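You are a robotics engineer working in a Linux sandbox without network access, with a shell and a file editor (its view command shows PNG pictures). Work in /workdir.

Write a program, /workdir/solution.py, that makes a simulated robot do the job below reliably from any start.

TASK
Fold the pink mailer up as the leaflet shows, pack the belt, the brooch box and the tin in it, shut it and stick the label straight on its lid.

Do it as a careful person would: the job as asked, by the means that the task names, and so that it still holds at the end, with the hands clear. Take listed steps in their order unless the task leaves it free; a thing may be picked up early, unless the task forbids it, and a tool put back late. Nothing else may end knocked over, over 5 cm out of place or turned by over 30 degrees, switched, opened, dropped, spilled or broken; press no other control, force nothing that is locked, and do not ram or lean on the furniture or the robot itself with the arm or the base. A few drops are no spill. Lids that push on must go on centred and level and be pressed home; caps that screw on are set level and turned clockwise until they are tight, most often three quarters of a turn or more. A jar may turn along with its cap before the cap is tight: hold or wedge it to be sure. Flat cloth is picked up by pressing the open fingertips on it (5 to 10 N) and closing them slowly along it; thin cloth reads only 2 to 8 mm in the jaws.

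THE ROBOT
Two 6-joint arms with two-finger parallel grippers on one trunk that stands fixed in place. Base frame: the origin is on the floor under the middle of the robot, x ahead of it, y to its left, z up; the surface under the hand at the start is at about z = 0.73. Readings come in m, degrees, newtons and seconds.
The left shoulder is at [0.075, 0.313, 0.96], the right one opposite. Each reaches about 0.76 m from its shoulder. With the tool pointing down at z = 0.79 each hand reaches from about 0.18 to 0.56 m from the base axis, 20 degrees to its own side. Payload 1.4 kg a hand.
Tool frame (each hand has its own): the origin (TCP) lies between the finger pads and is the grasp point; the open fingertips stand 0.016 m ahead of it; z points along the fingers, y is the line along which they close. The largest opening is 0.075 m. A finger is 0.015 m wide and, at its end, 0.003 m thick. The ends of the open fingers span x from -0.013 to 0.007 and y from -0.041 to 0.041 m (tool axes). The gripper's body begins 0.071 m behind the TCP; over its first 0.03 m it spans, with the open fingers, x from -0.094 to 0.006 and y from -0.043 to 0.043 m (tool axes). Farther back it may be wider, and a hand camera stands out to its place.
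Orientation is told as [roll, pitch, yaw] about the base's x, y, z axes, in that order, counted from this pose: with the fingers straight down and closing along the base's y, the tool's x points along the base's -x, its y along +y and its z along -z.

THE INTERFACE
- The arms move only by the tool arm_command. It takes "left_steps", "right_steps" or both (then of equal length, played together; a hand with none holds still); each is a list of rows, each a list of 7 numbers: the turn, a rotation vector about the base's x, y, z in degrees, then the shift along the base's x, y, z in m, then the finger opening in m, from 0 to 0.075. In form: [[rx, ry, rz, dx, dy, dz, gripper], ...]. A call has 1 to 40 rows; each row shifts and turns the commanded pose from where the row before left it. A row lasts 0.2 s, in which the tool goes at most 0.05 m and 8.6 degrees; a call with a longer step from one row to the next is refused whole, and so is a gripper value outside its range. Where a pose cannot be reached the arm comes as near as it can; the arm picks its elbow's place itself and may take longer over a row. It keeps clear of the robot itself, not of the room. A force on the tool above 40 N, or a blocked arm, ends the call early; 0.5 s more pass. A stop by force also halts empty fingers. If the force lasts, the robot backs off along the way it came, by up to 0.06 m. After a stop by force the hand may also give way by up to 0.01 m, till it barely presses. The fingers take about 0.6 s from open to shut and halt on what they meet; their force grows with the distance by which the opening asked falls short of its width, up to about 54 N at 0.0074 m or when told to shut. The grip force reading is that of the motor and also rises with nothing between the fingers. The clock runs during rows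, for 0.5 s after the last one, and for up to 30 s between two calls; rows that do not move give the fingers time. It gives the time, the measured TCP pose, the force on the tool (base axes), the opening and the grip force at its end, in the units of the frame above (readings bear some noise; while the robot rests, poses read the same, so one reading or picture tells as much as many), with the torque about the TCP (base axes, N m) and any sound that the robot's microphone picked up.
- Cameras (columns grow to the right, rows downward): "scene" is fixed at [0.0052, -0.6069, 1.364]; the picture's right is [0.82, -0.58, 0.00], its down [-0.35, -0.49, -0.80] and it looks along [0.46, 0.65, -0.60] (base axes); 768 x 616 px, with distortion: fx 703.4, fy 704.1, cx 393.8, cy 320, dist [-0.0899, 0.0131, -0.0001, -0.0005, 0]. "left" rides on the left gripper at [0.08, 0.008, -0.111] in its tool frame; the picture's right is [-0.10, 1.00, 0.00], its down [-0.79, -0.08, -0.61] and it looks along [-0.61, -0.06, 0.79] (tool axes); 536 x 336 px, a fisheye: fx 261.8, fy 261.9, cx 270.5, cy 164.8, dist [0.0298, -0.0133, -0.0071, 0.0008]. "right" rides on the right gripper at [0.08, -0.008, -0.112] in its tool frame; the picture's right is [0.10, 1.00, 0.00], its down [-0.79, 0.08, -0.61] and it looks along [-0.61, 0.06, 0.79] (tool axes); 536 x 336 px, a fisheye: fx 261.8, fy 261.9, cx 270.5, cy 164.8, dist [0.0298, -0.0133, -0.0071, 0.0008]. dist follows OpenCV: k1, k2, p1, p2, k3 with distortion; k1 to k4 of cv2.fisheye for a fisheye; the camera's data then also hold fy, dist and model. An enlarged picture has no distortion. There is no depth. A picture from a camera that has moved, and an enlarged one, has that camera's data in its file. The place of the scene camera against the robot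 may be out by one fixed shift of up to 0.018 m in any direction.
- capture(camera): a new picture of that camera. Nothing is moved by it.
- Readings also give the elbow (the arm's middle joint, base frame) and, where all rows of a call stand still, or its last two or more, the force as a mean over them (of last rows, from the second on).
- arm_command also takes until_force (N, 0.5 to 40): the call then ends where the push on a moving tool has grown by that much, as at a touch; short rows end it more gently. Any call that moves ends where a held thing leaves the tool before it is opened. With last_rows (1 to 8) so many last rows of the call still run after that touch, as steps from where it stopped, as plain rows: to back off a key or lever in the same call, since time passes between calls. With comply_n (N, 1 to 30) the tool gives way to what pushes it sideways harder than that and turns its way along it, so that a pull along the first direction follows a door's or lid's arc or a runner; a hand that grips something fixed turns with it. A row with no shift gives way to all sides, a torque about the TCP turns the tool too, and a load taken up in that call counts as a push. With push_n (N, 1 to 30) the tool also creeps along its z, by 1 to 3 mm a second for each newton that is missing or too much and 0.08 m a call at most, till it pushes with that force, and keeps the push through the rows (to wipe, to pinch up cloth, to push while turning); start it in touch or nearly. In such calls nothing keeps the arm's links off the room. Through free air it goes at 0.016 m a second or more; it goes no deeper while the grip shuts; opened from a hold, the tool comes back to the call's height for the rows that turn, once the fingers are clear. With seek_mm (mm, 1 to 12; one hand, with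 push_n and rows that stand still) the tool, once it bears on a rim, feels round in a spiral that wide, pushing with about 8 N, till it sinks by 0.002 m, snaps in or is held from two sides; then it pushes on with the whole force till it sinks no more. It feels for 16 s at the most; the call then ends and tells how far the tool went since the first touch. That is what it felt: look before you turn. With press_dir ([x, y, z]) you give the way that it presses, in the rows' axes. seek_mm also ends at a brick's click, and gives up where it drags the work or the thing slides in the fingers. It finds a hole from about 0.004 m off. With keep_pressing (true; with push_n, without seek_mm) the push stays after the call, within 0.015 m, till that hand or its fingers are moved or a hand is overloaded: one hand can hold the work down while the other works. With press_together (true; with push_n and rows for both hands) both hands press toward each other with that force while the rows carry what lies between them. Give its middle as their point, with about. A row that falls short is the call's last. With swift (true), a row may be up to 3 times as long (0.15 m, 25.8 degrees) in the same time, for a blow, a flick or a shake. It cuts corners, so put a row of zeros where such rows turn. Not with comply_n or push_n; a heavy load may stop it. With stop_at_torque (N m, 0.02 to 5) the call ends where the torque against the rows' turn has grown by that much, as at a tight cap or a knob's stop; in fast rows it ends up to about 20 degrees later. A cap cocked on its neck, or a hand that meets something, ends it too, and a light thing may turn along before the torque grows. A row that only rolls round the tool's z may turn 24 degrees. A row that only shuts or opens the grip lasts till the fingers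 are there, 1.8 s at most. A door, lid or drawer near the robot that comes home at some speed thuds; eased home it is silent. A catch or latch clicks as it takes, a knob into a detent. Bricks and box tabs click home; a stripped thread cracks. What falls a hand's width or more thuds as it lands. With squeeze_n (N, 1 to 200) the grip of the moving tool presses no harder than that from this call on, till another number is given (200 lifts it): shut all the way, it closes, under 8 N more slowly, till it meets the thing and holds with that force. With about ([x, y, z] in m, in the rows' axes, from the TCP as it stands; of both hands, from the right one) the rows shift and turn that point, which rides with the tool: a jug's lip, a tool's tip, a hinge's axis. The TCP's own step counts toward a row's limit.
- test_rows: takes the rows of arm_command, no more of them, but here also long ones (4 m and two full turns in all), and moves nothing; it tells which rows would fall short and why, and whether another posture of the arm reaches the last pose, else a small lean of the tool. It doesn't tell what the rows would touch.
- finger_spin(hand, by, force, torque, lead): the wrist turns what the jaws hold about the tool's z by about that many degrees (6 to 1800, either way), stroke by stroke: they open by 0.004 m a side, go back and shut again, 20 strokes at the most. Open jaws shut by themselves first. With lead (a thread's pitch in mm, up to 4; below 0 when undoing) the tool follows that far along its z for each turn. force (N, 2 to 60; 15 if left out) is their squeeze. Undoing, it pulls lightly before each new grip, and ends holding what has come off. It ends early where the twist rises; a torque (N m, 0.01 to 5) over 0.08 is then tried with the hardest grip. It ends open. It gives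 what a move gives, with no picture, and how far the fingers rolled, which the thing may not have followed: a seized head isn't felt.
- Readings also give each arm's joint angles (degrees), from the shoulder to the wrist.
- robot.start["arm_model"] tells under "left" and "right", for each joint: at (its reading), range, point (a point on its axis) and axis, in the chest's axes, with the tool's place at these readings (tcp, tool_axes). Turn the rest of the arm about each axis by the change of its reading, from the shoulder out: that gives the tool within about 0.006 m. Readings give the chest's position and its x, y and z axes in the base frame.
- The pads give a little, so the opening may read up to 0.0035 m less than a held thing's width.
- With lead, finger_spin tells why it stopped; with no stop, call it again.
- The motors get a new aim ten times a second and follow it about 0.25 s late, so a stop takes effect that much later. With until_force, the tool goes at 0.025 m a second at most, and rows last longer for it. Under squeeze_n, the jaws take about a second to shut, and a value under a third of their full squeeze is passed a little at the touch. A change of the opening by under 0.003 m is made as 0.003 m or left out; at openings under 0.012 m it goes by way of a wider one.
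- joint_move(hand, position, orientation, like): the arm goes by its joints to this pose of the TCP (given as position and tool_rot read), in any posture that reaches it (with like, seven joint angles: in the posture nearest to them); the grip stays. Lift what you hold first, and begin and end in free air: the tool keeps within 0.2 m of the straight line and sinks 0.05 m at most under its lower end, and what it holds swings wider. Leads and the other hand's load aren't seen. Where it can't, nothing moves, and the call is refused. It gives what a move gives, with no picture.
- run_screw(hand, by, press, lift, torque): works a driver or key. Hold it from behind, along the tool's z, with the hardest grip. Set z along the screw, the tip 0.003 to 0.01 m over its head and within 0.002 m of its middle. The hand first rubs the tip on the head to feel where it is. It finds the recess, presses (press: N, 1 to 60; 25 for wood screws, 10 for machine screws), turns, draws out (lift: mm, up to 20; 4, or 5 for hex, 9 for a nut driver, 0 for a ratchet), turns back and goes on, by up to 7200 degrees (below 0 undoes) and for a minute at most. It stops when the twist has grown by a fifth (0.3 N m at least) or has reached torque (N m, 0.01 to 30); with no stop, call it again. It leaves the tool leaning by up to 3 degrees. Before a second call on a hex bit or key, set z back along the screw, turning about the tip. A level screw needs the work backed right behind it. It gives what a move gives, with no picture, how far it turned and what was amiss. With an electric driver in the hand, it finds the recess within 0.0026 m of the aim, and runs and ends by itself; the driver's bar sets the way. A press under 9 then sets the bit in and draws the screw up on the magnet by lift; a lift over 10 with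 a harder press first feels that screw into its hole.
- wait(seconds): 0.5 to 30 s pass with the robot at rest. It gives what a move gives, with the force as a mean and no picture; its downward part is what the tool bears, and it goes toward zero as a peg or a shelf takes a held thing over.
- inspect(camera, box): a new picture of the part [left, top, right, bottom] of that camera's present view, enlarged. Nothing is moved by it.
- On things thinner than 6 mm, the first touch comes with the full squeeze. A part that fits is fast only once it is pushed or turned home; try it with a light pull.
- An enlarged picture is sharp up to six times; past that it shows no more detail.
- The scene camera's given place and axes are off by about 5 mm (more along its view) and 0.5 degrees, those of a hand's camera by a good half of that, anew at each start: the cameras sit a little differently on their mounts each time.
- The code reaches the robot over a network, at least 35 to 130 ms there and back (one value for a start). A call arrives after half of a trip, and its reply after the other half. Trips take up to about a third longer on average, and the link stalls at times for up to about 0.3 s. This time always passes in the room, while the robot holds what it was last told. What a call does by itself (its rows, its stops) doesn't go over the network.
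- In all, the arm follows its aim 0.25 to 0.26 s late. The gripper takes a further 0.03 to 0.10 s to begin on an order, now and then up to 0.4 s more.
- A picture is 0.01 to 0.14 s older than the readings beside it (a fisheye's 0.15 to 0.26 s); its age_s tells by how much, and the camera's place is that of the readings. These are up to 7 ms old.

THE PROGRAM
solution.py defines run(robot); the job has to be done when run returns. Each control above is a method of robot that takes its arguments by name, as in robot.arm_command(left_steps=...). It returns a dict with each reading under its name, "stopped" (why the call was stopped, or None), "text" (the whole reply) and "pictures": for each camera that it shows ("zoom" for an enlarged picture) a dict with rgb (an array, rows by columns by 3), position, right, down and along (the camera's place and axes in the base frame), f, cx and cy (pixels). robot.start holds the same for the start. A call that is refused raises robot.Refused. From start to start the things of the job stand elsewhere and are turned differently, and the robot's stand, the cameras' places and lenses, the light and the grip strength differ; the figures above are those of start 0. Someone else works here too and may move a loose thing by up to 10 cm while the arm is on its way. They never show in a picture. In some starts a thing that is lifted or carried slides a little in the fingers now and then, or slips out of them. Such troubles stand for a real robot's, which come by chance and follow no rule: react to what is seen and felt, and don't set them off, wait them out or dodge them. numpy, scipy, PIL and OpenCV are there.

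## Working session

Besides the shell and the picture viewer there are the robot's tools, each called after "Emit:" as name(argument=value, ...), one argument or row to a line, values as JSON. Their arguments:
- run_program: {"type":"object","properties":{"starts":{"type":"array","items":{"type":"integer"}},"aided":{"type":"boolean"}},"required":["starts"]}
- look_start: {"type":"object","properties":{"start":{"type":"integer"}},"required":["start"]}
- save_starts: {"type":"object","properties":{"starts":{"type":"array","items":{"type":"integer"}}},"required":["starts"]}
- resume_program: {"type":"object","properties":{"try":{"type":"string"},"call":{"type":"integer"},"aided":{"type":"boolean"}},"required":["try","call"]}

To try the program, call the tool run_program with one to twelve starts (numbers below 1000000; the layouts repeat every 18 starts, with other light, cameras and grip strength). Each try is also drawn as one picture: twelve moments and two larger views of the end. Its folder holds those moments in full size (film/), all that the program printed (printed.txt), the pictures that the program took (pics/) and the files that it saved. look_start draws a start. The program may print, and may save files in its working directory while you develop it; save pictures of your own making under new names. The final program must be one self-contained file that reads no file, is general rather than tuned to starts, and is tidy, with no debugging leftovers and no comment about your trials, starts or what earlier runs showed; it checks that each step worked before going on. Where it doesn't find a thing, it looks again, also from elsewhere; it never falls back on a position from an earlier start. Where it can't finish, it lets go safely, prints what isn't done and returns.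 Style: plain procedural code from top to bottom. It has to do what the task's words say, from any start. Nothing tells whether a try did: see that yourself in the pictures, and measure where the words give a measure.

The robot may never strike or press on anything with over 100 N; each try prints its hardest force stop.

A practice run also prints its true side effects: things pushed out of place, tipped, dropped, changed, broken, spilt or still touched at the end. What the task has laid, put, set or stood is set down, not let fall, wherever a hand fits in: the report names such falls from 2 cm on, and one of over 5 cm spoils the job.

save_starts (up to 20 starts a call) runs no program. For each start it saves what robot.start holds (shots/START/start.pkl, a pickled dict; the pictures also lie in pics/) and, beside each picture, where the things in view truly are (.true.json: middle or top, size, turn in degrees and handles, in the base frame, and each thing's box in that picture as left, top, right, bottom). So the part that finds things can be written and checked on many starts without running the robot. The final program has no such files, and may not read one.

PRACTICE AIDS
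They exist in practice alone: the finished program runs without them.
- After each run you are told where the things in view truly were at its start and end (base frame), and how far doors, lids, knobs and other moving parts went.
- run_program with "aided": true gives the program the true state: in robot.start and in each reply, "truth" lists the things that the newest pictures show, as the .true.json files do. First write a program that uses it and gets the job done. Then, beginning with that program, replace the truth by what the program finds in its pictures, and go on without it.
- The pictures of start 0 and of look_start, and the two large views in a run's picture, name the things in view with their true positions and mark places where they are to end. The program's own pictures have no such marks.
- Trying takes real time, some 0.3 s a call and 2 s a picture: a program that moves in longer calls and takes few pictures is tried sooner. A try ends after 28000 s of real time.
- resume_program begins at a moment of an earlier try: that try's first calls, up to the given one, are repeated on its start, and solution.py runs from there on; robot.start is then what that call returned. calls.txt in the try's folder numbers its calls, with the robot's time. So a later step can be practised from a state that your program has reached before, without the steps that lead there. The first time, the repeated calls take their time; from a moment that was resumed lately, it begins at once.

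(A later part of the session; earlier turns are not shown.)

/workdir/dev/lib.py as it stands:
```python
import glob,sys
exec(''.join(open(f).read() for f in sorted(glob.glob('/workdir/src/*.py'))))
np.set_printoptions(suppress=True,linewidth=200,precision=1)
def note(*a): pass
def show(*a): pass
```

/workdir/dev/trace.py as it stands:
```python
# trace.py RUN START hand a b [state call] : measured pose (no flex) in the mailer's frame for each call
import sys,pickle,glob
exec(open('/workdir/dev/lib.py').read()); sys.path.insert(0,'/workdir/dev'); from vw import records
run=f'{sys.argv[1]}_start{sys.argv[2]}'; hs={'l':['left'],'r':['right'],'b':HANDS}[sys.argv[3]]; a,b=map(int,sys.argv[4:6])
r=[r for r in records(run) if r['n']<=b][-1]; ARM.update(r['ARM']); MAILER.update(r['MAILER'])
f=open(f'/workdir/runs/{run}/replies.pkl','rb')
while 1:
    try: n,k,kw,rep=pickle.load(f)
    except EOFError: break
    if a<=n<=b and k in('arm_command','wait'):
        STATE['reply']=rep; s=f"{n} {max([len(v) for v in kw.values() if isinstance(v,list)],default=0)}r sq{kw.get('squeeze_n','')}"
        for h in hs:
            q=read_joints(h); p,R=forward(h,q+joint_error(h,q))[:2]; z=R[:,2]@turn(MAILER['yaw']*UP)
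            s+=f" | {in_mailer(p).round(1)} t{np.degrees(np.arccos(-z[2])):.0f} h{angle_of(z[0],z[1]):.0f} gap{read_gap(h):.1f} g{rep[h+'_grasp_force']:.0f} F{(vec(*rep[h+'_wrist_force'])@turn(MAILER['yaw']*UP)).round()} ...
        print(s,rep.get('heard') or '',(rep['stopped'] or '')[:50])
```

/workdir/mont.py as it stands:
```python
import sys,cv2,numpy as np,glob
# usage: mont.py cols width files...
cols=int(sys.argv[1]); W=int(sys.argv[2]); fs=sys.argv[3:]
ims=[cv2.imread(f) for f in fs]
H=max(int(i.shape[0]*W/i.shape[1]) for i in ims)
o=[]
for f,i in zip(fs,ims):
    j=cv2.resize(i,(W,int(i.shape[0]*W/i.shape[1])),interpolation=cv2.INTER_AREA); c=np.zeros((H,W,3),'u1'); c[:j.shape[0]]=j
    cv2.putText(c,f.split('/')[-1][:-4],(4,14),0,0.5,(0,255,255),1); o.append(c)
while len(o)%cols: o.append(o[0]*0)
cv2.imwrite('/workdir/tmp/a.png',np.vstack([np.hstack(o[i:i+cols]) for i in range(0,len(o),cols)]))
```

```bash
cd /workdir; cat src/60_moves.py src/70_place.py; cat dev/lock.py
```

```text
# ---------------------------------------------------------------- ways of handling the card
# A hand that is at work has a way out, by which it leaves when it is done or when something goes wrong.

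def tool(z, x):
    """Tool axes from directions in the mailer's frame."""
    return axes(along_mailer(*z), along_mailer(*x))


def slanted(tilt, heading, roll=0.0):
    """Tool axes that point down and, by the tilt, along a heading in the mailer's frame (0 is X, 90 is Y)."""
    out = vec(cos(heading), sin(heading), 0)
    R = tool(sin(tilt) * out - cos(tilt) * UP, -out)
    return turn(roll * R[:, 2]) @ R


def overhang(R, thickness=3.0):
    """How far the lowest corner of a fingertip lies under the middle of its end."""
    return 4.0 * abs(R[2, 0]) + thickness * abs(R[2, 1])


def shifted(way, shift=(0, 0, 0), **changes):
    return {**way, "p": way["p"] + shift, **changes}


def slack(way, rise=0.0):
    return shifted(way, rise * UP, force=np.zeros(3), torque=np.zeros(3))


def carried(way, place, yaw):
    """A waypoint as it is when the mailer has gone to another place."""
    T = turn((yaw - MAILER["yaw"]) * UP)
    return {**way, "p": place + (way["p"] - MAILER["place"]) @ T.T, "R": T @ way["R"], "force": way["force"] @ T.T}


def pause(seconds):
    STATE["reply"] = STATE["robot"].wait(seconds=seconds)


def enter(hand, path, bulk=0.0):
    """Go to the beginning of a path, which is also the way out."""
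    travel(hand, path[0], rest=0, bulk=bulk)
    ARM[hand]["way_out"] = path[::-1]


def release(hand, way_out=None):
    """Ease off, open as far as on the way in, and leave."""
    way, out = ARM[hand]["aim"], way_out or ARM[hand]["way_out"]
    ARM[hand]["way_out"] = []
    if out:
        out = out[np.argmin([np.linalg.norm(w["p"] - way["p"]) for w in out]):]
        out = [pose(w["p"], w["R"], w["gap"]) for w in out]
        opened = pose(way["p"], way["R"], out[0]["gap"])
        if opened["gap"] > way.get("shut", way["gap"]) + 3:
            move({hand: slack(way)}, push=3, rest=0)
            out = [opened, opened] + out
        move({hand: out}, speed=11, rest=0, squeeze_n=200)


def withdraw():
    """Both hands let go, the one that holds the mailer down last, and go home."""
    order = sorted(HANDS, key=lambda hand: ARM[hand].get("holding", False))
    for hand in order:
        release(hand)
        ARM[hand]["holding"] = False
    STATE["at work on"] = ()
    for hand in order[::-1]:
        go_home(hand)


def go_home(hand):
    way = ARM[hand]["aim"]
    if np.linalg.norm(way["p"] - home(hand)["p"]) > 15:
        travel(hand, home(hand), rest=0)
    if not ARM[hand]["exact"]:
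        jump(hand, home(hand))


def land(hand, way):
    """From above a place, come down gently and then press as the waypoint says."""
    move({hand: slack(way, 5)}, speed=8, rest=0)
    move({hand: [slack(way, -1.5), shifted(way, force=-4 * UP)]}, speed=1.5, push=1, rest=0)
    move({hand: way}, push=3)


def press_on(hand, way, force):
    enter(hand, [slack(way, 25), slack(way, 8), slack(way)])
    land(hand, shifted(way, force=-force * UP))
    show(hand, "press")  #dev


def hold(hand, spots, beside, folds, force=18.0, gaps=(60, 40, 0)):
    """Press the mailer down at one of some spots, out of the way of the other hand and of the coming folds."""
    best, least = None, np.inf
    for rank, gap in enumerate(gaps):
        level = (np.abs(JAW_LINE[:, 2]) < 0.02) | (gap == 0)
        for spot in spots:
            k = knot((*spot, CARD)[:3], -UP, [{}, *folds], -force * UP, gap, only=level & (POINTING[:, 2] < -0.55))
            stances, cost, _ = knot_costs(hand, k, beside)
            way = knot_pose(k, stances)
            cost = cost + crowding(hand, slack(way, 25), k["shapes"][:1], beside[:1]) + 60 * rank
            cost = cost + 0.01 * np.degrees(np.arccos(-POINTING[stances, 2])) ** 2
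            if len(cost) and cost.min() < least:
                best, least = knot_pose(k, stances[cost.argmin()]), cost.min()
    note("hold", hand, least)  #dev
    if best is None:
        raise Failed(f"there is no room for the {hand} hand to hold the mailer")
    press_on(hand, best, force)
    ARM[hand]["holding"] = True


def pinch(hand, path):
    """Go in along a path and shut the fingers on the faces of a panel."""
    enter(hand, path)
    settle(hand)
    move({hand: path[1:]}, speed=10)
    settle(hand)
    move({hand: shifted(path[-1], gap=CARD, shut=0)}, rest=3, squeeze_n=200)
    show(hand, f"pinched {read_gap(hand):.1f}")  #dev
    if not 1 < read_gap(hand) < 5:
        raise Failed(f"the {hand} hand did not get hold of the card")
    ARM[hand]["holding"] = True


def bear(hand, force, point=None):
    """Bear down on what a hand has pinched, as if at another point if one is given."""
    way = ARM[hand]["aim"]
    lever = np.zeros(3) if point is None else point - way["p"]
    move({hand: shifted(way, force=-force * UP, torque=cross(lever, -force * UP) / 1000)}, push=2.5, rest=0)


def softness(hand, direction):
    """Millimetres by which the fingertips give to a newton."""
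    slopes = direction @ jacobian(hand, ARM[hand]["q"])[:3]
    return float((np.degrees(slopes) / 1000 / STIFFNESS) @ slopes)


def follow(hand, path, hinge, axis, most=3.0):
    """Push a flap round its crease, as hard as it takes to keep up with the waypoints. A pinching hand bears the push."""
    holder, extra, moved = other(hand), 0.0, np.zeros(3)
    grip, (p0, R0) = ARM[holder]["aim"], true_pose(holder)
    for aim in path:
        lag, aimed = 0.0, cross(axis, contact(aim) - hinge)
        for _ in range(3):
            way = shifted(aim, moved, force=turn(-lag / 2 * axis) @ (aim["force"] + extra * unit(aimed)))
            if "shut" in grip:
                back = -0.8 * way["force"] * (1, 1, 0)
                brace = dict(grip, force=grip["force"] + back, torque=cross(way["p"] - grip["p"], back) / 1000)
                move({hand: way, holder: brace}, speed=8, push=2, rest=0)
                p, R = true_pose(holder)
                moved = p + R @ R0.T @ (hinge - p0) - hinge
            else:
                move({hand: way}, speed=6, push=2, rest=0)
            p, R = true_pose(hand)
            got = cross(axis, contact(dict(way, p=p, R=R)) - hinge - moved)
            lag = angle_of(got @ aimed, cross(got, aimed) @ axis)
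            note(f"lag {lag:.0f} r {np.linalg.norm(got):.0f} extra {extra:.1f} moved {moved.round()}", tstr())  #dev
            behind = np.radians(lag) * np.linalg.norm(aimed)
            last, extra = extra, float(np.clip(extra + 0.7 * behind / softness(hand, unit(aimed)), -0.7, most))
            if lag < 10 or last == most:
                break
        if lag > 45:
            raise Failed(f"a flap does not give way to the {hand} hand")


def fold_flap(hand, name, spot, top, forces, reach=42):
    """Fold a flap over with the shut fingers, while the other hand holds the mailer. The spot is on its crease."""
    start, hinge, frame = fold(name), on_panel(name, *spot), panel_axes(name, {name: 0})
    out, face = PANELS[name]["out"] @ frame, frame[2]

    def at(angle, r=reach, away=0.0, share=1.0, rise=0.0):
        push = -sin(angle) * out + cos(angle) * face
        point = hinge + r * (cos(angle) * out + sin(angle) * face) - (CARD / 2 + away) * push + rise * UP
        force = share * (np.interp(angle, (55, 90), forces) if start < 20 else forces[1])
        return knot(point, push, {name: angle}, force * push, only=POINTING @ push > -0.5, panel=name)

    angles = np.linspace(start, top, int((top - start) / 15) + 2)[1:]
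    path = plan(hand, [at(start, reach + 26, 14, 0, 20), at(start, away=12, share=0), at(start, share=0),
                       *(at(angle) for angle in angles)])
    grip = ARM[other(hand)]["aim"]
    enter(hand, path)
    move({hand: path[1]}, speed=10)
    settle(hand)
    move({hand: path[2]}, speed=6, rest=0)
    follow(hand, path[3:], on_mailer(*hinge), along_mailer(*cross(out, face)))
    pause(2)
    closeup(); show(hand, name)  #dev
    rest = MAILER["folds"][name] = 0.6 * (top - 9)
    back = [slack(way) for way, angle in zip(path[2:], (start, *angles)) if angle > rest - 28][::-1]
    away = least_crowded(hand, ([shifted(back[-1], a * along_mailer(*out) + b * UP)] for a, b in ((35, 15), (20, 25), (8, 25))))[1]
    move({hand: back + (away or []), other(hand): grip}, speed=12, rest=0)
    ARM[hand]["way_out"] = []


# ---------------------------------------------------------------- bringing the mailer to where the hands have room

BEST_PLACE, BEST_YAW = vec(360, -15), -90.0
BASE_CORNERS = [(-70, -56, 0), (70, -56, 0)]


def outline_points():
    return np.vstack([PANELS[name]["cuts"][::3, :2] @ R[:, :2].T + t for name, (R, t) in folded().items()])


def can_slide(outline, place, yaw):
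    """Whether the mailer can go straight to a place without brushing anything."""
    places = [(MAILER["place"] + t * (place - MAILER["place"]), MAILER["yaw"] + t * (yaw - MAILER["yaw"])) for t in np.linspace(0, 1, 9)]
    rooms = box_gaps(np.array([p + outline @ turn(a * UP).T for p, a in places]), ROOM.values()).min(1)
    return rooms.min() > min(rooms[0] - 2, 10) and rooms[-1] > min(rooms[0] - 1, 14)


def work(hand, paths, holds=(), shapes=(), tolls=0.0):
    """A hand, the paths that it may choose from, and the poses in which the other hand could hold the mailer meanwhile.

    Paths that come close to the card in one of some shapes cost a toll.
    """
    paths = list(paths)
    ways = stacked([stacked(path if len(path) < 5 else path[1:3] + path[4::3] + path[-1:]) for path in paths])
    tolls = tolls + np.zeros(len(paths))
    for frames in shapes:
        tolls += (np.maximum(CARD_ROOM - card_gaps(arm_balls(hand, ways), frames), 0) ** 2).sum(2).max(1)
    order = np.argsort(tolls, kind="stable")
    return dict(hand=hand, paths=[paths[i] for i in order], ways=some(ways, order), holds=holds and stacked(holds), tolls=tolls[order])


def presses(hand, spot, force):
    return [pose(on_mailer(*(*spot, CARD)[:3]), slanted(tilt, 90 + SIDE[hand] * heading, roll), 0, -force * UP)
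            for tilt in (12, 34) for heading in (30, 80, 130, 180) for roll in (-60, 0, 60, 180)]


def some(ways, which):
    return {key: value[which] for key, value in ways.items()}


def choose(job, place, yaw, limit=np.inf):
    """How short of room the hands would be at a work if the mailer lay at a place, and by which path."""
    hand, ways, best = job["hand"], carried(job["ways"], place, yaw), (limit, None)
    reached = np.flatnonzero(inverse(hand, ways["p"], ways["R"])[1].min(1) > 3)
    for first in range(0, len(reached), 12):
        batch = reached[first:first + 12]
        for cost, i in zip(crowding(hand, some(ways, batch), [], []).max(1) + job["tolls"][batch], batch):
            if job["holds"] and cost < best[0] - 10:
                cost += crowding(other(hand), carried(job["holds"], place, yaw), [], [some(ways, (i, k)) for k in (0, -3, -1)]).min()
            if cost < best[0] - 10:
                best = (cost, job["paths"][i])
            if best[0] < 15 + job["tolls"][i]:
                return best
    return best


def best_path(job):
    cost, path = choose(job, MAILER["place"], MAILER["yaw"])
    note("room", job["hand"], cost)  #dev
    if path is None:
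        raise Failed(f"there is no room for the {job['hand']} hand to work")
    return path


def find_place(options, supported=BASE_CORNERS, toll=0.0):
    """(place, yaw, number of the option) with the most room for one of some lists of works. A move costs a toll."""
    outline, here = in_mailer(outline_points()), vec(*MAILER["place"][:2], MAILER["yaw"])
    spots = np.stack(np.meshgrid(np.arange(270, 481, 8), np.arange(-210, 151, 15), np.arange(-130, -49, 8)), -1).reshape(-1, 3)
    spots = np.vstack([here, spots])
    costs = (((spots - (*BEST_PLACE, BEST_YAW)) / (10, 25, 4)) ** 2).sum(1) + 0.05 * np.linalg.norm(spots - here, axis=1)
    costs[1:] += toll + 200 * STATE["drags"]
    least, best = 1500.0 + 200 * STATE["drags"], None
    for i in np.argsort(costs):
        if costs[i] >= least:
            break
        place, yaw = vec(*spots[i, :2], MAILER["place"][2]), float(spots[i, 2])
        if (place + supported @ turn(yaw * UP).T)[:, 0].min() > STATE["table edge"] + 6 * (i > 0) and can_slide(outline, place, yaw):
            for number, works in enumerate(options):
                cost = costs[i] + 30 * number
                for job in works:
                    cost += choose(job, place, yaw, least - cost + 1)[0] if cost < least else 0
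                if cost < least:
                    least, best = cost, (place, yaw, number)
    if best is None:
        raise Failed("there is no place where the hands have room")
    note("place", least, *best)  #dev
    return best


def is_here(place, yaw):
    return np.linalg.norm(place - MAILER["place"]) < 1 and abs(yaw - MAILER["yaw"]) < 1


def slide(hand, place, yaw):
    """Move the mailer by a wall that the hand has pinched."""
    way = slack(ARM[hand]["aim"])
    goal = carried(way, place, yaw)
    move({hand: [way, slack(way, 2), slack(goal, 2), goal]}, speed=10, spin=3)
    ARM[hand]["way_out"] = [carried(w, place, yaw) for w in ARM[hand]["way_out"]]
    MAILER.update(place=place, yaw=yaw)


def front_pinches(hand, place, yaw, angle=90.0):
    """Paths onto the front wall from the hand's own side, each with its pose at the place where the mailer is to go."""
    s, lean = SIDE[hand], turn((angle - 90) * along_mailer(-1, 0, 0))
    for tilt in (38, 30, 22, 46):
        for x in (38, 30):
            way = pose(on_mailer(s * x, -54 - 34.5 * cos(angle), 36 * sin(angle)), lean @ slanted(tilt, 90 + 90 * s), 32)
            yield [shifted(way, 45 * UP), way, carried(shifted(way, force=-10 * UP), place, yaw)]


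def front_holds(hands=HANDS):
    return [work(hand, front_pinches(hand, MAILER["place"], MAILER["yaw"], 78)) for hand in hands]


def hands_for_front():
    """The hands that have room to take the front wall where it now is."""
    return [job["hand"] for job in front_holds(HANDS[::-1]) if choose(job, MAILER["place"], MAILER["yaw"], 900)[1]]


def hold_front(hands, place, yaw):
    """Pinch the front wall with the first of the hands that has room, set it upright and slide the mailer to a place."""
    plans = [(*least_crowded(hand, front_pinches(hand, place, yaw, fold("front wall")), [], []), hand) for hand in hands]
    _, path, hand = min(plans, key=lambda plan: plan[0])
    note("room", hand, _)  #dev
    if path is None:
        raise Failed("there is no room to take hold of the front wall")
    go_home(other(hand))
    pinch(hand, path[:2])
    set_front_upright(hand)
    slide(hand, place, yaw)
    return hand


def set_front_upright(hand, angle=90.0):
    way, upright = ARM[hand]["aim"], turn((fold("front wall") - angle) * along_mailer(1, 0, 0))
    crease = on_mailer(0, -54, CARD / 2)
    move({hand: dict(way, p=crease + upright @ (way["p"] - crease), R=upright @ way["R"])}, spin=3, rest=0)
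    MAILER["folds"]["front wall"] = 90.0


def drag(place, yaw, spreads=(170, 135, 195, 105), height=CARD):
    """Press the shut fingers of both hands on the card, far apart, and move the mailer."""
    force = 6.0
    choices = {hand: [way for x in spreads for way in presses(hand, (SIDE[hand] * x, 0, height), force)] for hand in HANDS}

    def stroke(way):
        goal = carried(way, place, yaw)
        rub = force * (0.5 * unit(goal["p"] - way["p"] + 1e-6) - UP)
        return [way, dict(way, force=rub), dict(goal, force=rub)]

    def costs(hand, beside):
        ways = stroke(stacked(choices[hand]))
        return np.linspace(0, 30, len(choices[hand])) + sum(
            crowding(hand, way, [folded()] * (i == 0), [stroke(theirs)[i] for theirs in beside]) for i, way in enumerate(ways))

    alone = costs("left", [])
    lefts = np.argsort(alone)[:12]
    pairs = np.array([alone[i] + costs("right", [choices["left"][i]]) for i in lefts])
    note("room both", pairs.min())  #dev
    if np.isinf(pairs.min()):
        raise Failed("there is no room to move the mailer")
    i, k = np.unravel_index(pairs.argmin(), pairs.shape)
    paths = {"left": stroke(choices["left"][lefts[i]]), "right": stroke(choices["right"][k])}
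    STATE["drags"] += 1
    for hand, path in paths.items():
        press_on(hand, path[0], force)
    move(paths, speed=6, spin=2, push=2)
    closeup(); show("left", "dragged"); show("right", "dragged")  #dev
    ends = {hand: slack(dict(path[-1], p=vec(*true_pose(hand)[0][:2], path[-1]["p"][2]))) for hand, path in paths.items()}
    move({hand: [dict(end, force=-force * UP), end, slack(end, 25)] for hand, end in ends.items()}, push=2, speed=8, rest=0)
    for hand in HANDS:
        ARM[hand]["way_out"] = []
    MAILER.update(place=place, yaw=yaw)
# lock.py RUN START.. : the left lock, compactly
import pickle,sys,numpy as np,re
run=sys.argv[1]
for st in sys.argv[2:]:
    L=open(f'/workdir/runs/{run}_start{st}/log.txt').read().split('\n')
    a=[i for i,l in enumerate(L) if 'do_left_side' in l][0]; b=([i for i,l in enumerate(L) if 'do_right_side' in l]+[len(L)])[0]
    ev=[l for l in L[a:b] if re.match(r'\d+ (rolled|squeezed|lock 20|lock.*click|changed|pressed|TROUBLE|STOP|pinched)',l)]
    ev=ev[:([i for i,l in enumerate(ev) if 'TROUBLE' in l]+[99])[0]+1][:int(__import__('os').environ.get('N',9))]
    f=open(f'/workdir/runs/{run}_start{st}/replies.pkl','rb'); A={}; T={}
    while True:
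        try: n,k,kw,r=pickle.load(f)
        except EOFError: break
        T.update({t['name']:t for t in r.get('truth',[])})
        g=lambda k:T.get('pink mailer '+k)
        def ang(k,s):
            t=g(k); m=T['pink mailer']; y=np.radians(m['yaw']+90); ax=np.array(t['axis'])*np.sign(t['axis'][2])
            return 90-s*np.degrees(np.arcsin(ax[0]*np.cos(y)+ax[1]*np.sin(y)))
        if g('left front ear') and g('left back ear') and g('left wall top') and g('left inner wall'): A[n]=f"f{ang('left front ear',-1):.0f} b{ang('left back ear',1):.0f} {g('left wall top')['now']:.0f}/{g('left inner wall')['now']:.0f}"
    o=[]
    for l in ev:
        w=l.split(); z=re.search(r'is \[(.*?)\]',l)
        o.append(f"{w[1][:4]}{'*' if 'click' in l and w[1]!='TROUBLE' else ''}"+(f" {A.get(int(w[0]))} z{float(z[1].split()[2]):.0f}" if z and ' l aim' in l else f" {w[2]}" if w[1]=='pinched' else f" {A.get(int(w[0]))}" if z else ''))
    print(st,ev[0].split()[0],' | '.join(o))
```

```bash
cd /workdir; diff -r old/src_074 src | head -330 | cut -c1-190 | grep -v '^---' | head -150; cat dev/zz.py
```

```text
diff -r old/src_074/20_motion.py src/20_motion.py
13c13,14
< MOST_LAG = vec(7.5, 7.5, 7.5, 11, 11, 11, 112)           # by how much a command may lead each joint, and the fingertips
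> # By how much a command may lead each joint, the fingertips, and these beyond 4 mm a newton, before the arm counts as blocked.
> MOST_LAG = vec(7.5, 7.5, 7.5, 11, 11, 11, 112, 38)
17c18
<     STATE.update({"robot": robot, "reply": robot.start, "heard": "", "at work on": (), "drags": 0, "locked": []})
>     STATE.update({"robot": robot, "reply": robot.start, "heard": "", "at work on": (), "drags": 0, "caution": 0, "locked": []})
83,84c84,86
<     lag = np.concatenate([lag, np.linalg.norm(slopes[..., :3, :] @ lag[..., None], axis=-2)], -1)
<     return torque / np.maximum(1, np.abs(lag / MOST_LAG).max(-1, keepdims=True))
>     tip_lag = np.linalg.norm(slopes[..., :3, :] @ lag[..., None], axis=-2)
>     lags = np.concatenate([np.abs(lag), tip_lag, tip_lag - 4 * np.sqrt(dot(way["force"], way["force"]))], -1)
>     return torque / np.maximum(1, (lags / MOST_LAG).max(-1, keepdims=True))
126a129
>             STATE["caution"] += 7
diff -r old/src_074/30_model.py src/30_model.py
196c196
<     gaps = [box_gaps(balls, BODY) - RADII, 1.5 * (box_gaps(told, BODY) - RADII - 15)]
>     gaps = [box_gaps(balls, BODY) - RADII, 1.5 * (box_gaps(told, BODY) - RADII - 15 - STATE["caution"])]
201c201
<                  hand_gaps(told, arm_balls(other(hand), as_commanded(other(hand), theirs))) - 4]
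>                  hand_gaps(told, arm_balls(other(hand), as_commanded(other(hand), theirs))) - 4 - STATE["caution"]]
diff -r old/src_074/44_fit.py src/44_fit.py
80a81,87
> def off_table(view):
>     """The pixels that look past the table's edge, where the floor may have the card's colour."""
>     edge, mask = STATE["table edge"], np.zeros_like(view["off card"])
>     corners = edge_samples([[(edge, -900), (edge, 900), (edge - 700, 900), (edge - 700, -900), (edge, -900)]], 15)[:, :2]
>     return cv2.fillPoly(mask, [project(view, np.c_[corners, 0 * corners[:, 0] + MAILER["place"][2]]).astype(np.int32)], 1)
> 
> 
95c102
<         gains = (0.5 - np.minimum(view["off card"] / 3, 1.5)) * (1 - view["behind arms"])
>         gains = np.minimum(0.5 - np.minimum(view["off card"] / 3, 1.5), 0.5 - view["off table"] / 2) * (1 - view["behind arms"])
150c157
<             seen = inner[:, 3] + outer[:, 3] == 0
>             seen = inner[:, 3] + outer[:, 3] + sample(view["off table"], pixels + 4 * across) == 0
171a179
>     views = [{**view, "off table": off_table(view)} for view in views]
diff -r old/src_074/47_things.py src/47_things.py
29c29
< ON_PINK = {"belt": lambda r, g, b: r + g - 2 * b}
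> ON_PINK = {"belt": lambda r, g, b: r + g - 2 * b, "label": lambda r, g, b: 1.2 * (3 * g - 2 * r)}
31d30
< CLEAR = 0.2
97c96,97
<     if name in GOODS and found["clearness"] > CLEAR:
>     least = 0.55 if name == "label" else 0.2
>     if name in GOODS and found["clearness"] > least:
100c100
<     if found["clearness"] > CLEAR:
>     if found["clearness"] > least:
102c102
<     return found["clearness"] > CLEAR
>     return found["clearness"] > least
diff -r old/src_074/70_place.py src/70_place.py
132c132,138
<     way, upright = ARM[hand]["aim"], turn((fold("front wall") - 90) * along_mailer(1, 0, 0))
>     set_front_upright(hand)
>     slide(hand, place, yaw)
>     return hand
> 
> 
> def set_front_upright(hand, angle=90.0):
>     way, upright = ARM[hand]["aim"], turn((fold("front wall") - angle) * along_mailer(1, 0, 0))
136,137d141
<     slide(hand, place, yaw)
<     return hand
144a149,153
>     def stroke(way):
>         goal = carried(way, place, yaw)
>         rub = force * (0.5 * unit(goal["p"] - way["p"] + 1e-6) - UP)
>         return [way, dict(way, force=rub), dict(goal, force=rub)]
> 
146,148c155,157
<         ways = stacked(choices[hand])
<         return (crowding(hand, ways, [folded()], beside) + np.linspace(0, 30, len(choices[hand]))
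<                 + crowding(hand, carried(ways, place, yaw), [], [carried(way, place, yaw) for way in beside]))
>         ways = stroke(stacked(choices[hand]))
>         return np.linspace(0, 30, len(choices[hand])) + sum(
>             crowding(hand, way, [folded()] * (i == 0), [stroke(theirs)[i] for theirs in beside]) for i, way in enumerate(ways))
157c166
<     ways, paths = {"left": choices["left"][lefts[i]], "right": choices["right"][k]}, {}
>     paths = {"left": stroke(choices["left"][lefts[i]]), "right": stroke(choices["right"][k])}
159,163c168,169
<     for hand, way in ways.items():
<         press_on(hand, way, force)
<         goal = carried(way, place, yaw)
<         rub = force * (0.7 * unit(goal["p"] - way["p"] + 1e-6) - UP)
<         paths[hand] = [dict(way, force=rub), dict(goal, force=rub)]
>     for hand, path in paths.items():
>         press_on(hand, path[0], force)
diff -r old/src_074/75_fold.py src/75_fold.py
102c102
<                     tool((-s * cos(pitch) * cos(swing), cos(pitch) * sin(swing), -sin(pitch)), -Y_AXIS),
>                     tool((-s * cos(pitch) * cos(swing), cos(pitch) * sin(swing), -sin(pitch)), (-s * sin(swing), -cos(swing), 0)),
107,108c107,108
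<     return [shifted(at(begin, 95, 0), 30 * UP if start < 20 else along_mailer(50 * s, 0, 0)), at(begin, 95, 0), at(begin, 56, 0),
<             *(at(a, np.interp(a, (0, 30), (57, 45))) for a in angles), at(142, 45, 2), at(146, 45, 3)]
>     return [shifted(at(begin, 95, 0), 30 * UP if start < 20 else along_mailer(50 * s, 0, 0)), at(begin, 95, 0), at(begin, 54, 0),
>             *(at(a, np.interp(a, (0, 30), (54, 45))) for a in angles), at(142, 45, 2), at(146, 45, 3)]
113c113
<             for pitch in (24, 28, 32) for swing in (15, 25, 35, 45) for last in ((55, 0), (50, 15), (65, 15)))
>             for pitch in (30, 26, 34) for swing in (15, 25, 35, 45) for last in ((55, 0), (50, 15), (65, 15)))
155c155
<             tip_up(hand, 10, path[2])
>             tip_up(hand, 12, path[2])
221,230c221,229
< def hold_back_ear():
<     """The right hand pinches its back ear and holds the back wall upright by it, so that no ear props up a wall's top."""
<     def way_in(way):
<         return [shifted(way, 45 * UP - 20 * way["R"][:, 2]), way]
< 
<     start = fold("back wall")
<     pinch("right", way_in(on_back_ear(start, 34)))
<     move({"right": [on_back_ear(angle, CARD, shut=0) for angle in np.linspace(start, 91, 4)]}, spin=3, rest=0)
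<     ARM["right"]["way_out"] = way_in(on_back_ear(91, 30))[::-1]
<     bear("right", 10)
> def back_ear_path(wall, gap):
>     way = on_back_ear(wall, gap)
>     return [shifted(way, 45 * UP - 20 * way["R"][:, 2]), way]
> 
> 
> def set_back_upright():
>     """The right hand, which has pinched its back ear, rights the back wall by it."""
>     move({"right": [on_back_ear(angle, CARD, shut=0) for angle in np.linspace(fold("back wall"), 91, 4)]}, spin=3, rest=0)
>     ARM["right"]["way_out"] = back_ear_path(91, 30)[::-1]
283c282
<     path = roomiest(hand, roll_paths(hand), [folded(without=side_panels(hand))])
>     path = roomiest(hand, roll_paths(hand), [folded({"lid": 0}, side_panels(hand))])
291a291
>     MAILER["folds"].update(zip(side_panels(hand), (90.0, 70.0, 100.0)))
294a295,322
> def has_clicked():
>     return "click" in STATE["heard"]
> 
> 
> def press_side(hand, weight):
>     """Press on the wall's top, while the fingers squeeze so lightly that the inner wall can slide."""
>     for force in (weight, 12, 20):
>         if not has_clicked():
>             move({hand: astride(hand, 11 if force > 9 else 17, force, shut=0)}, speed=3, push=3, rest=3, squeeze_n=9)
>             show(hand, f"lock {force} {read_gap(hand):.1f} {STATE['heard']}")  #dev
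> 
> 
> def change_walls(weight, to_front):
>     """The ear of a wall that leans props up the side's top. The left hand clamps the ears while the right one rights that wall."""
>     move({"left": astride("left", 17, weight, shut=0)}, speed=3, rest=3, squeeze_n=200)
>     release("right")
# zz.py RUN START cols width call [call..] : montage of the pictures taken at (or last before) these calls
import sys,glob,re,os
d=glob.glob(f'/workdir/runs/{sys.argv[1]}_start{sys.argv[2]}')[0]
calls=[(int(l.split()[0]),l.split()[3]) for l in open(d+'/calls.txt') if l[0].isdigit() and l.split()[3].rstrip(':') in('inspect','capture')]
pics=sorted((f for f in glob.glob(d+'/pics/*.png') if not os.path.basename(f).startswith('000_')),key=lambda f:int(os.path.basename(f).split('_')[0]))
if len(pics)!=len(calls): print('mismatch',len(pics),len(calls))
fs=[[p for (n,_),p in zip(calls,pics) if n<=int(c)][-1] for c in sys.argv[5:]]
os.system(f'python3 /workdir/mont.py {sys.argv[3]} {sys.argv[4]} '+' '.join(fs))
```

```bash
cd /workdir; for s in 28 30 31 34 32 35; do echo "== $s"; grep -n -E "do_left_side|rocked|rolled|room|roomiest" runs/077_start$s/log.txt | awk '/do_left_side/{f=1} f' | head -5 | cut -c1-260; done
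```

```text
== 28
231:1335 ===== 5 do_left_side t=1573 real=1421
237:1371 room left 94.1
238:1378 rocked r aim [91.  28.1 29.2] is [93.2 31.3 29.3] M[373  32 752] -93 t12 bw=92 fw=80 rbe=88 rfe=90 row=11 rwt=1
239:1387 rolled 26.2 l aim [-65.   32.   22.7] is [-94.7  42.4  27.5] M[381  14 731] -93 t0 lbe=90 lfe=91 liw=-1 low=90 lwt=6 rbe=93 rfe=90 rwt=1
244:1405 room right 0.0
== 30
155:743 ===== 5 do_left_side t=864 real=920
161:779 room left 93.2
162:786 rocked r aim [93.5 27.3 28.6] is [92.3 29.7 30.2] M[385 -84 750] -92 t12 bw=92 rbe=89 rfe=90 row=12 rwt=1
163:795 rolled 26.8 l aim [-65.   32.   22.7] is [-64.9  62.8  69.2] M[400 -97 731] -99 t0 lbe=93 lfe=91 liw=15 llw=-9 low=90 lwt=21 rbe=87 rfe=90 row=1
168:817 room right 0.0
== 31
199:1085 ===== 5 do_left_side t=1316 real=1238
205:1125 room left 93.9
206:1132 rocked r aim [92.6 27.7 28.8] is [93.8 30.  30.5] M[378 -12 751] -90 t12 bw=90 fw=81 rbe=88 rfe=91 row=12 rwt=1
207:1141 rolled 29.3 l aim [-65.   32.   22.7] is [-56.2  64.6  64.4] M[393 -36 732] -95 t0 lbe=98 lfe=101 liw=10 llw=3 low=39 lwt=109 rbe=91 rfe=91 row=1 rwt=1
212:1163 room right 15.5
== 34
162:809 ===== 5 do_left_side t=881 real=948
168:847 room left 93.9
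169:854 rocked r aim [94.3 31.2 28.4] is [92.6 32.9 30. ] M[413  27 751] -83 t12 bw=92 rbe=90 rfe=90 row=11 rwt=1
170:863 rolled 28.3 l aim [-65.   32.   22.7] is [-52.5  65.2  64.3] M[428  11 732] -88 t0 lbe=91 lfe=89 liw=28 llw=-2 low=73 lwt=77 rbe=90 rfe=90 rwt=1
176:887 room right 14.2
== 32
154:767 ===== 5 do_left_side t=923 real=959
160:801 room left 94.2
161:808 rocked r aim [92.5 28.  28.9] is [92.9 29.1 29.8] M[ 372 -132  750] -90 t12 bw=92 fw=80 rbe=89 rfe=91 row=12
162:817 rolled 26.8 l aim [-65.   32.   22.7] is [-60.2  35.2  33.6] M[ 369 -132  731] -89 t0 lbe=91 lfe=90 liw=79 llw=-1 low=89 lwt=75 rbe=90 rfe=91 row=1 rwt=1
167:839 room right 0.0
== 35
167:814 ===== 5 do_left_side t=864 real=935
173:846 room left 95.8
174:853 rocked r aim [90.1 32.4 29.4] is [91.3 32.9 31.5] M[385  59 752] -90 t12 bw=92 fw=84 rbe=89 rfe=90 row=11 rwt=1
175:862 rolled 26.4 l aim [-65.   32.   22.7] is [-60.5  39.1  28.5] M[385  58 731] -89 t0 bw=92 lbe=90 lfe=90 liw=118 low=90 lwt=37 rbe=91 rfe=90 row=1 rwt=1
180:884 room right 30.3
```

```bash
cd /workdir; python3 dev/zz.py 077 28 3 520 1378 1387 1389; cp tmp/a.png tmp/b1.png; python3 dev/zz.py 077 30 3 520 786 795; cp tmp/a.png tmp/b2.png;  python3 dev/zz.py 077 34 3 520 854 863; cp tmp/a.png tmp/b3.png; python3 dev/zz.py 077 35 3 520 853 862; cp tmp/a.png tmp/b4.png; python3 mont.py 1 1100 tmp/b2.png tmp/b3.png tmp/b4.png; python3 dev/trace.py 077 30 l 780 796 | cut -c1-220
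```

```text
781 11r sq | [-313.4   10.6   64.3] t33 h63 gap0.0 g40 F[-0.  1.  1.]  
783 4r sq | [-247.     6.5   50.5] t45 h54 gap0.0 g41 F[-0.  0.  1.]  
785 10r sq | [-246.6    5.5   50.3] t45 h54 gap0.0 g40 F[-0. -0.  0.]  
788 7r sq | [-208.1    9.1   26.3] t45 h55 gap0.0 g40 F[-2. -0.  2.]  
790 11r sq | [-202.8    8.5   42.8] t45 h55 gap0.0 g40 F[-1. -1. -1.]  
792 35r sq | [-94.1  32.6  66.9] t48 h74 gap61.0 g0 F[-7. -4.  8.]  
794 12r sq6 | [-81.1  67.6  67.9] t56 h90 gap26.8 g0 F[-7. -5. 13.]  
```

View /workdir/tmp/a.png

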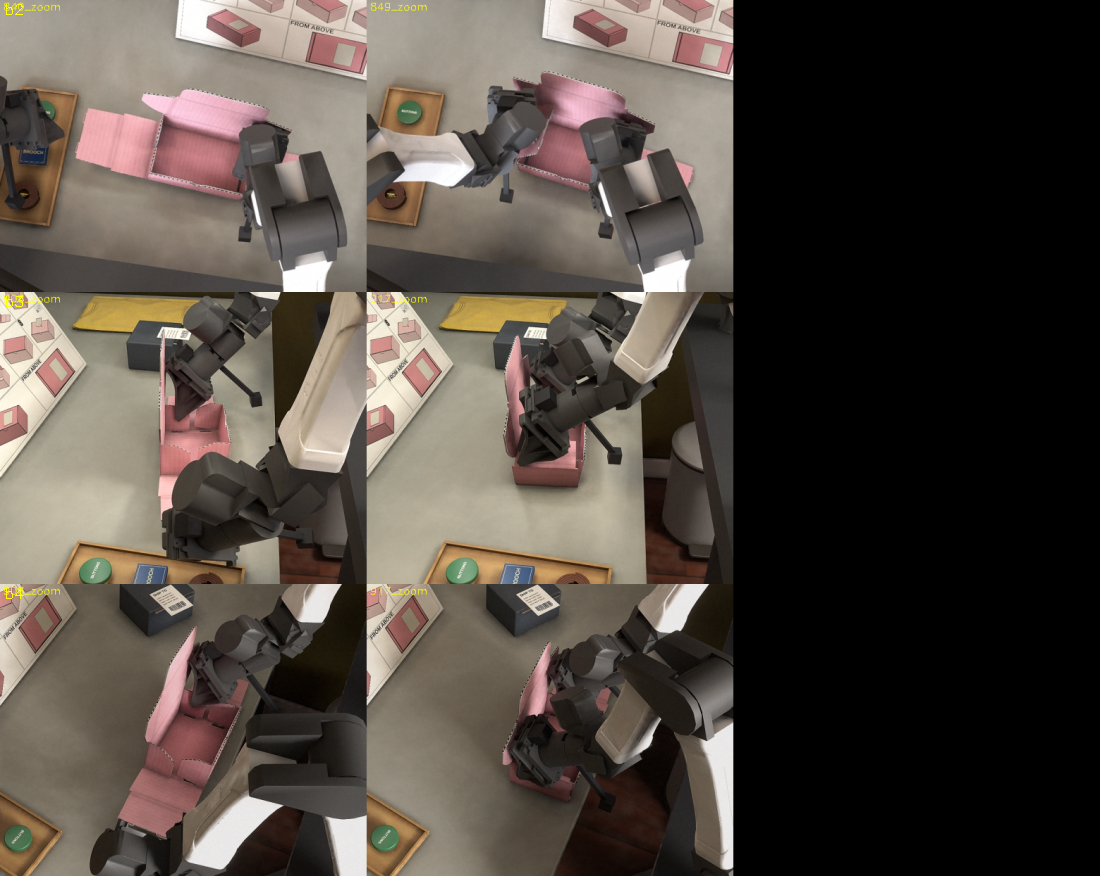

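```bash
cd /workdir; ls -d runs/074_*; for d in runs/074_*; do s=${d##*start}; echo "== $s"; grep -E "do_left_side|rocked|rolled|room|roomiest" $d/log.txt | awk '/do_left_side/{f=1} f' | sed -n 2,4p | cut -c1-200; done 2>/dev/null | grep -v rocked | head -40; cat dev/trace.py
```

```text
runs/074_start18
runs/074_start19
runs/074_start20
runs/074_start21
runs/074_start22
runs/074_start23
runs/074_start24
runs/074_start25
runs/074_start26
runs/074_start27
== 18
1026 room left 132.9
1042 rolled 27.7 l aim [-65.   32.   22.7] is [-46.8  48.1  46.4] M[381  26 731] -86 t0 lbe=90 lfe=92 liw=73 llw=-2 low=90 lwt=65 rbe=95 rfe=91 row=1
== 19
== 20
906 room left inf
906 TROUBLE there is no room for the left hand to work
971 room left inf
== 21
1044 room left 131.2
1060 rolled 25.9 l aim [-65.   32.   22.7] is [-62.1  39.4  30.7] M[381  11 732] -93 t0 lbe=94 lfe=90 liw=66 llw=-1 low=90 lwt=90 rbe=88 rfe=92 row=1 rwt=1
== 22
1392 room left 151.4
1408 rolled 26.6 l aim [-65.   32.   22.7] is [-61.   38.5  32.1] M[388  18 731] -91 t0 lbe=90 lfe=91 liw=82 llw=-1 low=90 lwt=72 rbe=90 rfe=90 row=1
== 23
1036 room left 146.0
1052 rolled 27.5 l aim [-65.   32.   22.7] is [-59.2  37.4  31. ] M[387 -16 731] -91 t0 lbe=90 lfe=90 liw=65 llw=-1 low=90 lwt=88 rbe=89 rfe=91 row=1 rwt=1
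== 24
736 room left 148.0
752 rolled 27.5 l aim [-65.   32.   22.7] is [-58.5  41.2  31.4] M[366  -9 731] -92 t0 lbe=90 lfe=90 liw=77 llw=-2 low=90 lwt=76 rbe=88 rfe=91 row=1 rwt=1
== 25
== 26
784 room left 157.4
800 rolled 28.2 l aim [-65.   32.   22.7] is [-58.8  42.3  33.1] M[414  56 731] -84 t0 lbe=90 lfe=92 liw=78 llw=-1 low=89 lwt=74 rbe=88 rfe=91 row=1 rwt=1
== 27
# trace.py RUN START hand a b [state call] : measured pose (no flex) in the mailer's frame for each call
import sys,pickle,glob
exec(open('/workdir/dev/lib.py').read()); sys.path.insert(0,'/workdir/dev'); from vw import records
run=f'{sys.argv[1]}_start{sys.argv[2]}'; hs={'l':['left'],'r':['right'],'b':HANDS}[sys.argv[3]]; a,b=map(int,sys.argv[4:6])
r=[r for r in records(run) if r['n']<=b][-1]; ARM.update(r['ARM']); MAILER.update(r['MAILER'])
f=open(f'/workdir/runs/{run}/replies.pkl','rb')
while 1:
    try: n,k,kw,rep=pickle.load(f)
    except EOFError: break
    if a<=n<=b and k in('arm_command','wait'):
        STATE['reply']=rep; s=f"{n} {max([len(v) for v in kw.values() if isinstance(v,list)],default=0)}r sq{kw.get('squeeze_n','')}"
        for h in hs:
            q=read_joints(h); p,R=forward(h,q+joint_error(h,q))[:2]; z=R[:,2]@turn(MAILER['yaw']*UP)
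            s+=f" | {in_mailer(p).round(1)} t{np.degrees(np.arccos(-z[2])):.0f} h{angle_of(z[0],z[1]):.0f} gap{read_gap(h):.1f} g{rep[h+'_grasp_force']:.0f} F{(vec(*rep[h+'_wrist_force'])@turn(MAILER['yaw']*UP)).round()}"
        print(s,rep.get('heard') or '',(rep['stopped'] or '')[:50])
```

```bash
cd /workdir; sed -n 150,358p src/30_model.py
```

```text
# Balls along the arm, as mixtures of the shoulder, the elbow, the wrist and the wrist's centre.
LINK_BALLS = np.array([(0, 0, 0.5, 0.5), *((0, t, 1 - t, 0) for t in np.linspace(0, 1, 6)), (0.2, 0.8, 0, 0), (0.4, 0.6, 0, 0)])
RADII = np.r_[GRIPPER[:, 3], 46, [46] * len(LINK_BALLS)]
# The room that each ball should keep from the card, which the fingertips are meant to touch.
CARD_ROOM = np.r_[np.minimum(-0.22 * GRIPPER[:, 2] - 3, 18), [18] * (1 + len(LINK_BALLS))]
# Boxes are (middle, axes, half size).
BODY = [(vec(0, 0, 823), np.eye(3), vec(152, 480, 23)), *((vec(60, y, 900), np.eye(3), vec(55, 55, 70)) for y in (300, -300))]
ROOM = {}


def arm_balls(hand, way):
    """Middles of the balls round the gripper, the wrist and the arm."""
    local = GRIPPER[:, :3] + np.multiply.outer(way["gap"], GRIPPER[:, 4:] * (0, 0.5, 0))
    _, _, joint_axes, joints = forward(hand, inverse(hand, way["p"], way["R"])[0])
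    motor = joints[..., 4:5, :] - 64 * SIDE[hand] * joint_axes[..., 4:5, :]
    links = LINK_BALLS @ joints[..., 1:5, :]
    return np.concatenate([way["p"][..., None, :] + local @ way["R"].swapaxes(-1, -2), motor, links], -2)


def box_gaps(points, boxes):
    return np.min([np.linalg.norm(np.maximum(np.abs((points - middle) @ R) - half, 0), axis=-1)
                   for middle, R, half in boxes], 0)


def hand_gaps(balls, others):
    squares = dot(balls, balls) + dot(others, others)[:, 0] - 2 * balls @ others.T
    return (np.sqrt(np.abs(squares)) - RADII).min(-1) - RADII


def card_gaps(balls, frames):
    least = balls[..., 2] - MAILER["place"][2]
    for name, (R, t) in frames.items():
        hull, local = PANELS[name]["hull"], (balls - t) @ R
        aside = np.maximum((local[..., :2] @ hull[:, :2].T + hull[:, 2]).max(-1), 0)
        least = np.minimum(least, np.hypot(aside, local[..., 2]) - CARD / 2)
    return least - RADII


def other(hand):
    return HANDS[1 - HANDS.index(hand)]


def room_gaps(hand, way, beside):
    """For each ball, how far it keeps from the robot, the things about and the other hand's poses beside it."""
    order = as_commanded(hand, way)
    balls, told = arm_balls(hand, way), arm_balls(hand, order)
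    gaps = [box_gaps(balls, BODY) - RADII, 1.5 * (box_gaps(told, BODY) - RADII - 15 - STATE["caution"])]
    for name, box in ROOM.items():
        gaps.append(box_gaps(balls, [box]) - RADII + (20 - CARD_ROOM) * (name in STATE["at work on"]))
    for theirs in beside:
        gaps += [hand_gaps(balls, arm_balls(other(hand), theirs)) + 0.8 * CARD_ROOM - 4,
                 hand_gaps(told, arm_balls(other(hand), as_commanded(other(hand), theirs))) - 4 - STATE["caution"]]
    return np.min(gaps, 0)


def crowding(hand, way, shapes, beside=None):
    """How short of room a pose is, or each of an array of them; infinite if it cannot be taken."""
    order = as_commanded(hand, way)
    joints = np.minimum(inverse(hand, way["p"], way["R"])[1], inverse(hand, order["p"], order["R"])[1])
    short = 20 - room_gaps(hand, way, [ARM[other(hand)]["aim"]] if beside is None else beside)
    balls = arm_balls(hand, way)
    for frames in shapes:
        short = np.maximum(short, CARD_ROOM - card_gaps(balls, frames))
    short = np.maximum(np.concatenate([short, 24 - 2 * joints[..., None]], -1), 0)
    return np.where(short.max(-1) < 18, short.max(-1) ** 2 + 0.2 * (short ** 2).sum(-1), np.inf)


def stacked(ways):
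    """Waypoints, or waypoints of arrays, as one waypoint of arrays."""
    return {key: np.array([way[key] for way in ways]) for key in ("p", "R", "gap", "force", "torque", "finger")}


def least_crowded(hand, paths, shapes=None, beside=None):
    """(cost, path) of the first of several paths with enough room, or else of the one with the most."""
    best = (np.inf, None)
    for path in paths:
        cost = crowding(hand, stacked(path), [folded()] if shapes is None else shapes, beside).max()
        if cost < best[0]:
            best = (cost, path)
        if cost < 40:
            break
    return best


def roomiest(hand, paths, shapes=None, beside=None):
    cost, path = least_crowded(hand, paths, shapes, beside)
    note("room", hand, cost)  #dev
    if path is None:
        raise Failed(f"there is no room for the {hand} hand to work")
    return path


def home(hand, gap=75.0):
    return pose(vec(250, -380 * SIDE[hand], 940), TOOL_DOWN, gap)


def clearance(hand, way, bulk=0.0):
    """How far an arm keeps from everything, with a thing of some bulk at its fingertips."""
    gaps = np.minimum(card_gaps(arm_balls(hand, way), folded()), room_gaps(hand, way, [ARM[other(hand)]["aim"]]))
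    return (gaps - bulk * (CARD_ROOM < 0)).min(-1)


def travel(hand, goal, rest=1, bulk=0.0):
    """Go through free air to a pose, by a detour if the straight way in the joints is not clear."""
    start = ARM[hand]["aim"]
    (first, _), (last, margin), (away, _) = (inverse(hand, w["p"], w["R"]) for w in (start, goal, home(hand)))
    if margin < 0:
        raise Failed(f"a place is out of the {hand} arm's reach")
    ends = [(w["p"], min(clearance(hand, w, bulk), 25) - 3) for w in (start, goal)]
    chance, limits = np.random.default_rng(0), (JOINT_LOW + 3, JOINT_HIGH - 3)
    for attempt in range(400):
        pull = min(0.3 + attempt / 16, 1)
        leads = [inverse(hand, w["p"] + pull * (chance.uniform(0, 70) * UP - chance.uniform(0, 90) * w["R"][:, 2]), w["R"])[0]
                 for w in (start, goal)]
        vias = [q + pull * chance.uniform(0, 1) * (away - q) * (1, 1, 1, 1, 1, chance.uniform(0, 1))
                + pull * chance.normal(0, 8, 6) for q in leads]
        vias = [leads[0], *vias, leads[1]] if attempt % 2 == 0 else leads
        vias = [np.clip(q, *(np.clip(end + joint_error(hand, q), *limits) for end in limits)) for q in vias if attempt]
        corners = [first, *vias, last]
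        joints = np.vstack([np.linspace(a, b, int(np.abs((b - a) / vec(4, 4, 4, 7, 7, 8)).max()) + 2)[1:]
                            for a, b in zip(corners[:-1], corners[1:])])
        p, R = forward(hand, joints)[:2]
        gain, enough = (0.15, 22) if attempt < 100 else (0.05, 22 - attempt / 35)
        needed = np.minimum(enough, np.minimum(*(c + gain * np.linalg.norm(p - end, axis=1) for end, c in ends)))
        needed -= max(0, attempt - 200) / 30
        gaps = np.interp(np.linspace(0, 1, len(p) + 1)[1:], (0.4, 0.7), (start["gap"], goal["gap"]))
        if (clearance(hand, dict(pose(p, R), gap=gaps), bulk) > needed).all():
            ways = [dict(goal, p=a, R=b, gap=c) for a, b, c in zip(p, R, gaps)]
            # The robot's guard reckons with the opening that the fingers have when a call begins.
            closing = (gaps > goal["gap"] + 1).sum() + 1 if start["gap"] > goal["gap"] + 15 else 0
            for part, rows in ((ways[:closing], 0), (ways[closing:], rest)):
                if part:
                    move({hand: part}, speed=45, spin=8.3, rest=rows, patience=0)
            return
    raise Failed(f"there is no free way for the {hand} arm")


# ---------------------------------------------------------------- how to hold the hand along a stroke

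def all_stances():
    """Tool axes in the mailer's frame, about 15 degrees apart, from straight down to nearly level."""
    stances = []
    for tilt, step in ((0, 360), (12, 45), (23, 30), (34, 15), (45, 15), (56, 15), (66, 15)):
        for heading in range(0, 360, step):
            lean = turn(tilt * cross(vec(cos(heading), sin(heading), 0), UP))
            stances += [lean @ turn(spin * UP) @ TOOL_DOWN for spin in range(0, 360, 15)]
    return np.array(stances)


STANCES = all_stances()
CAMERA_SIDE, JAW_LINE, POINTING = STANCES.transpose(2, 0, 1)


def knot(point, push=(0, 0, 0), folds=(), force=(0, 0, 0), gap=0.0, finger=0, only=True, panel=None):
    """A place, in the mailer's frame, where a fingertip touches a panel while it pushes one way."""
    return dict(point=vec(*point), push=vec(*push), shapes=[folded(f) for f in (folds if isinstance(folds, list) else [folds])],
                force=vec(*force), gap=gap, finger=finger, only=np.broadcast_to(only, len(STANCES)), panel=panel)


def overlap(hand, k, way):
    """How far the fingers would reach through the panel that their tip is to push."""
    (R, t), hull = k["shapes"][0][k["panel"]], PANELS[k["panel"]]["hull"]
    local = (arm_balls(hand, way) - t) @ R
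    aside = (local[..., :2] @ hull[:, :2].T + hull[:, 2]).max(-1)
    depth = np.sign(along_mailer(*k["push"]) @ R[:, 2]) * local[..., 2] + CARD / 2
    return np.maximum(np.minimum(depth, 3 - aside) + RADII, 0)[..., np.flatnonzero(GRIPPER[:, 4])].max(-1)


def knot_pose(k, stance):
    """The fingertip stands back from the card by what it measures that way."""
    back = np.abs(k["push"] @ STANCES[stance]) @ (4.5, 1.5 if k["finger"] else 3.0, 0)
    return pose(MAILER["place"] + (k["point"] - back[..., None] * k["push"]) @ turn(MAILER["yaw"] * UP).T,
                turn(MAILER["yaw"] * UP) @ STANCES[stance], k["gap"], along_mailer(*k["force"]), k["finger"])


def knot_costs(hand, k, beside=None):
    """The stances that can be taken at a knot, how short of room they are, and their joint angles."""
    stances = np.flatnonzero(k["only"])
    way = knot_pose(k, stances)
    q, margin = inverse(hand, way["p"], way["R"])
    stances, q = stances[margin > 3], q[margin > 3]
    way = knot_pose(k, stances)
    cost = crowding(hand, way, k["shapes"], beside) + (4 * overlap(hand, k, way) ** 2 if k["panel"] else 0)
    best = np.argsort(cost)[:min(500, np.isfinite(cost).sum())]
    return stances[best], cost[best], q[best]


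def plan(hand, knots, beside=None):
    """Waypoints through the knots, with the hand turned so that it has room and turns little."""
    layers = []
    for k in knots:
        stances, cost, q = knot_costs(hand, k, beside)
        before = None
        if layers and len(stances):
            last, total, last_q, _ = layers[-1]
            cosines = (STANCES[stances].reshape(-1, 9) @ STANCES[last].reshape(-1, 9).T - 1) / 2
            swing = np.degrees(np.arccos(np.clip(cosines, -1, 1)))
            steps = total + np.where((swing < 25) & (np.abs(q[:, None] - last_q).max(2) < 45), 0.1 * swing ** 2, np.inf)
            before, cost = steps.argmin(1), cost + steps.min(1)
        if not np.isfinite(cost).any():
            note("no plan at", len(layers), k["point"], len(stances))  #dev
            raise Failed(f"there is no room for the {hand} hand to work")
        layers.append((stances, cost, q, before))
    ways, choice = [], layers[-1][1].argmin()
    note("plan", hand, layers[-1][1].min())  #dev
    for k, (stances, _, _, before) in zip(knots[::-1], layers[::-1]):
        ways.insert(0, knot_pose(k, stances[choice]))
        choice = None if before is None else before[choice]
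    return ways
```

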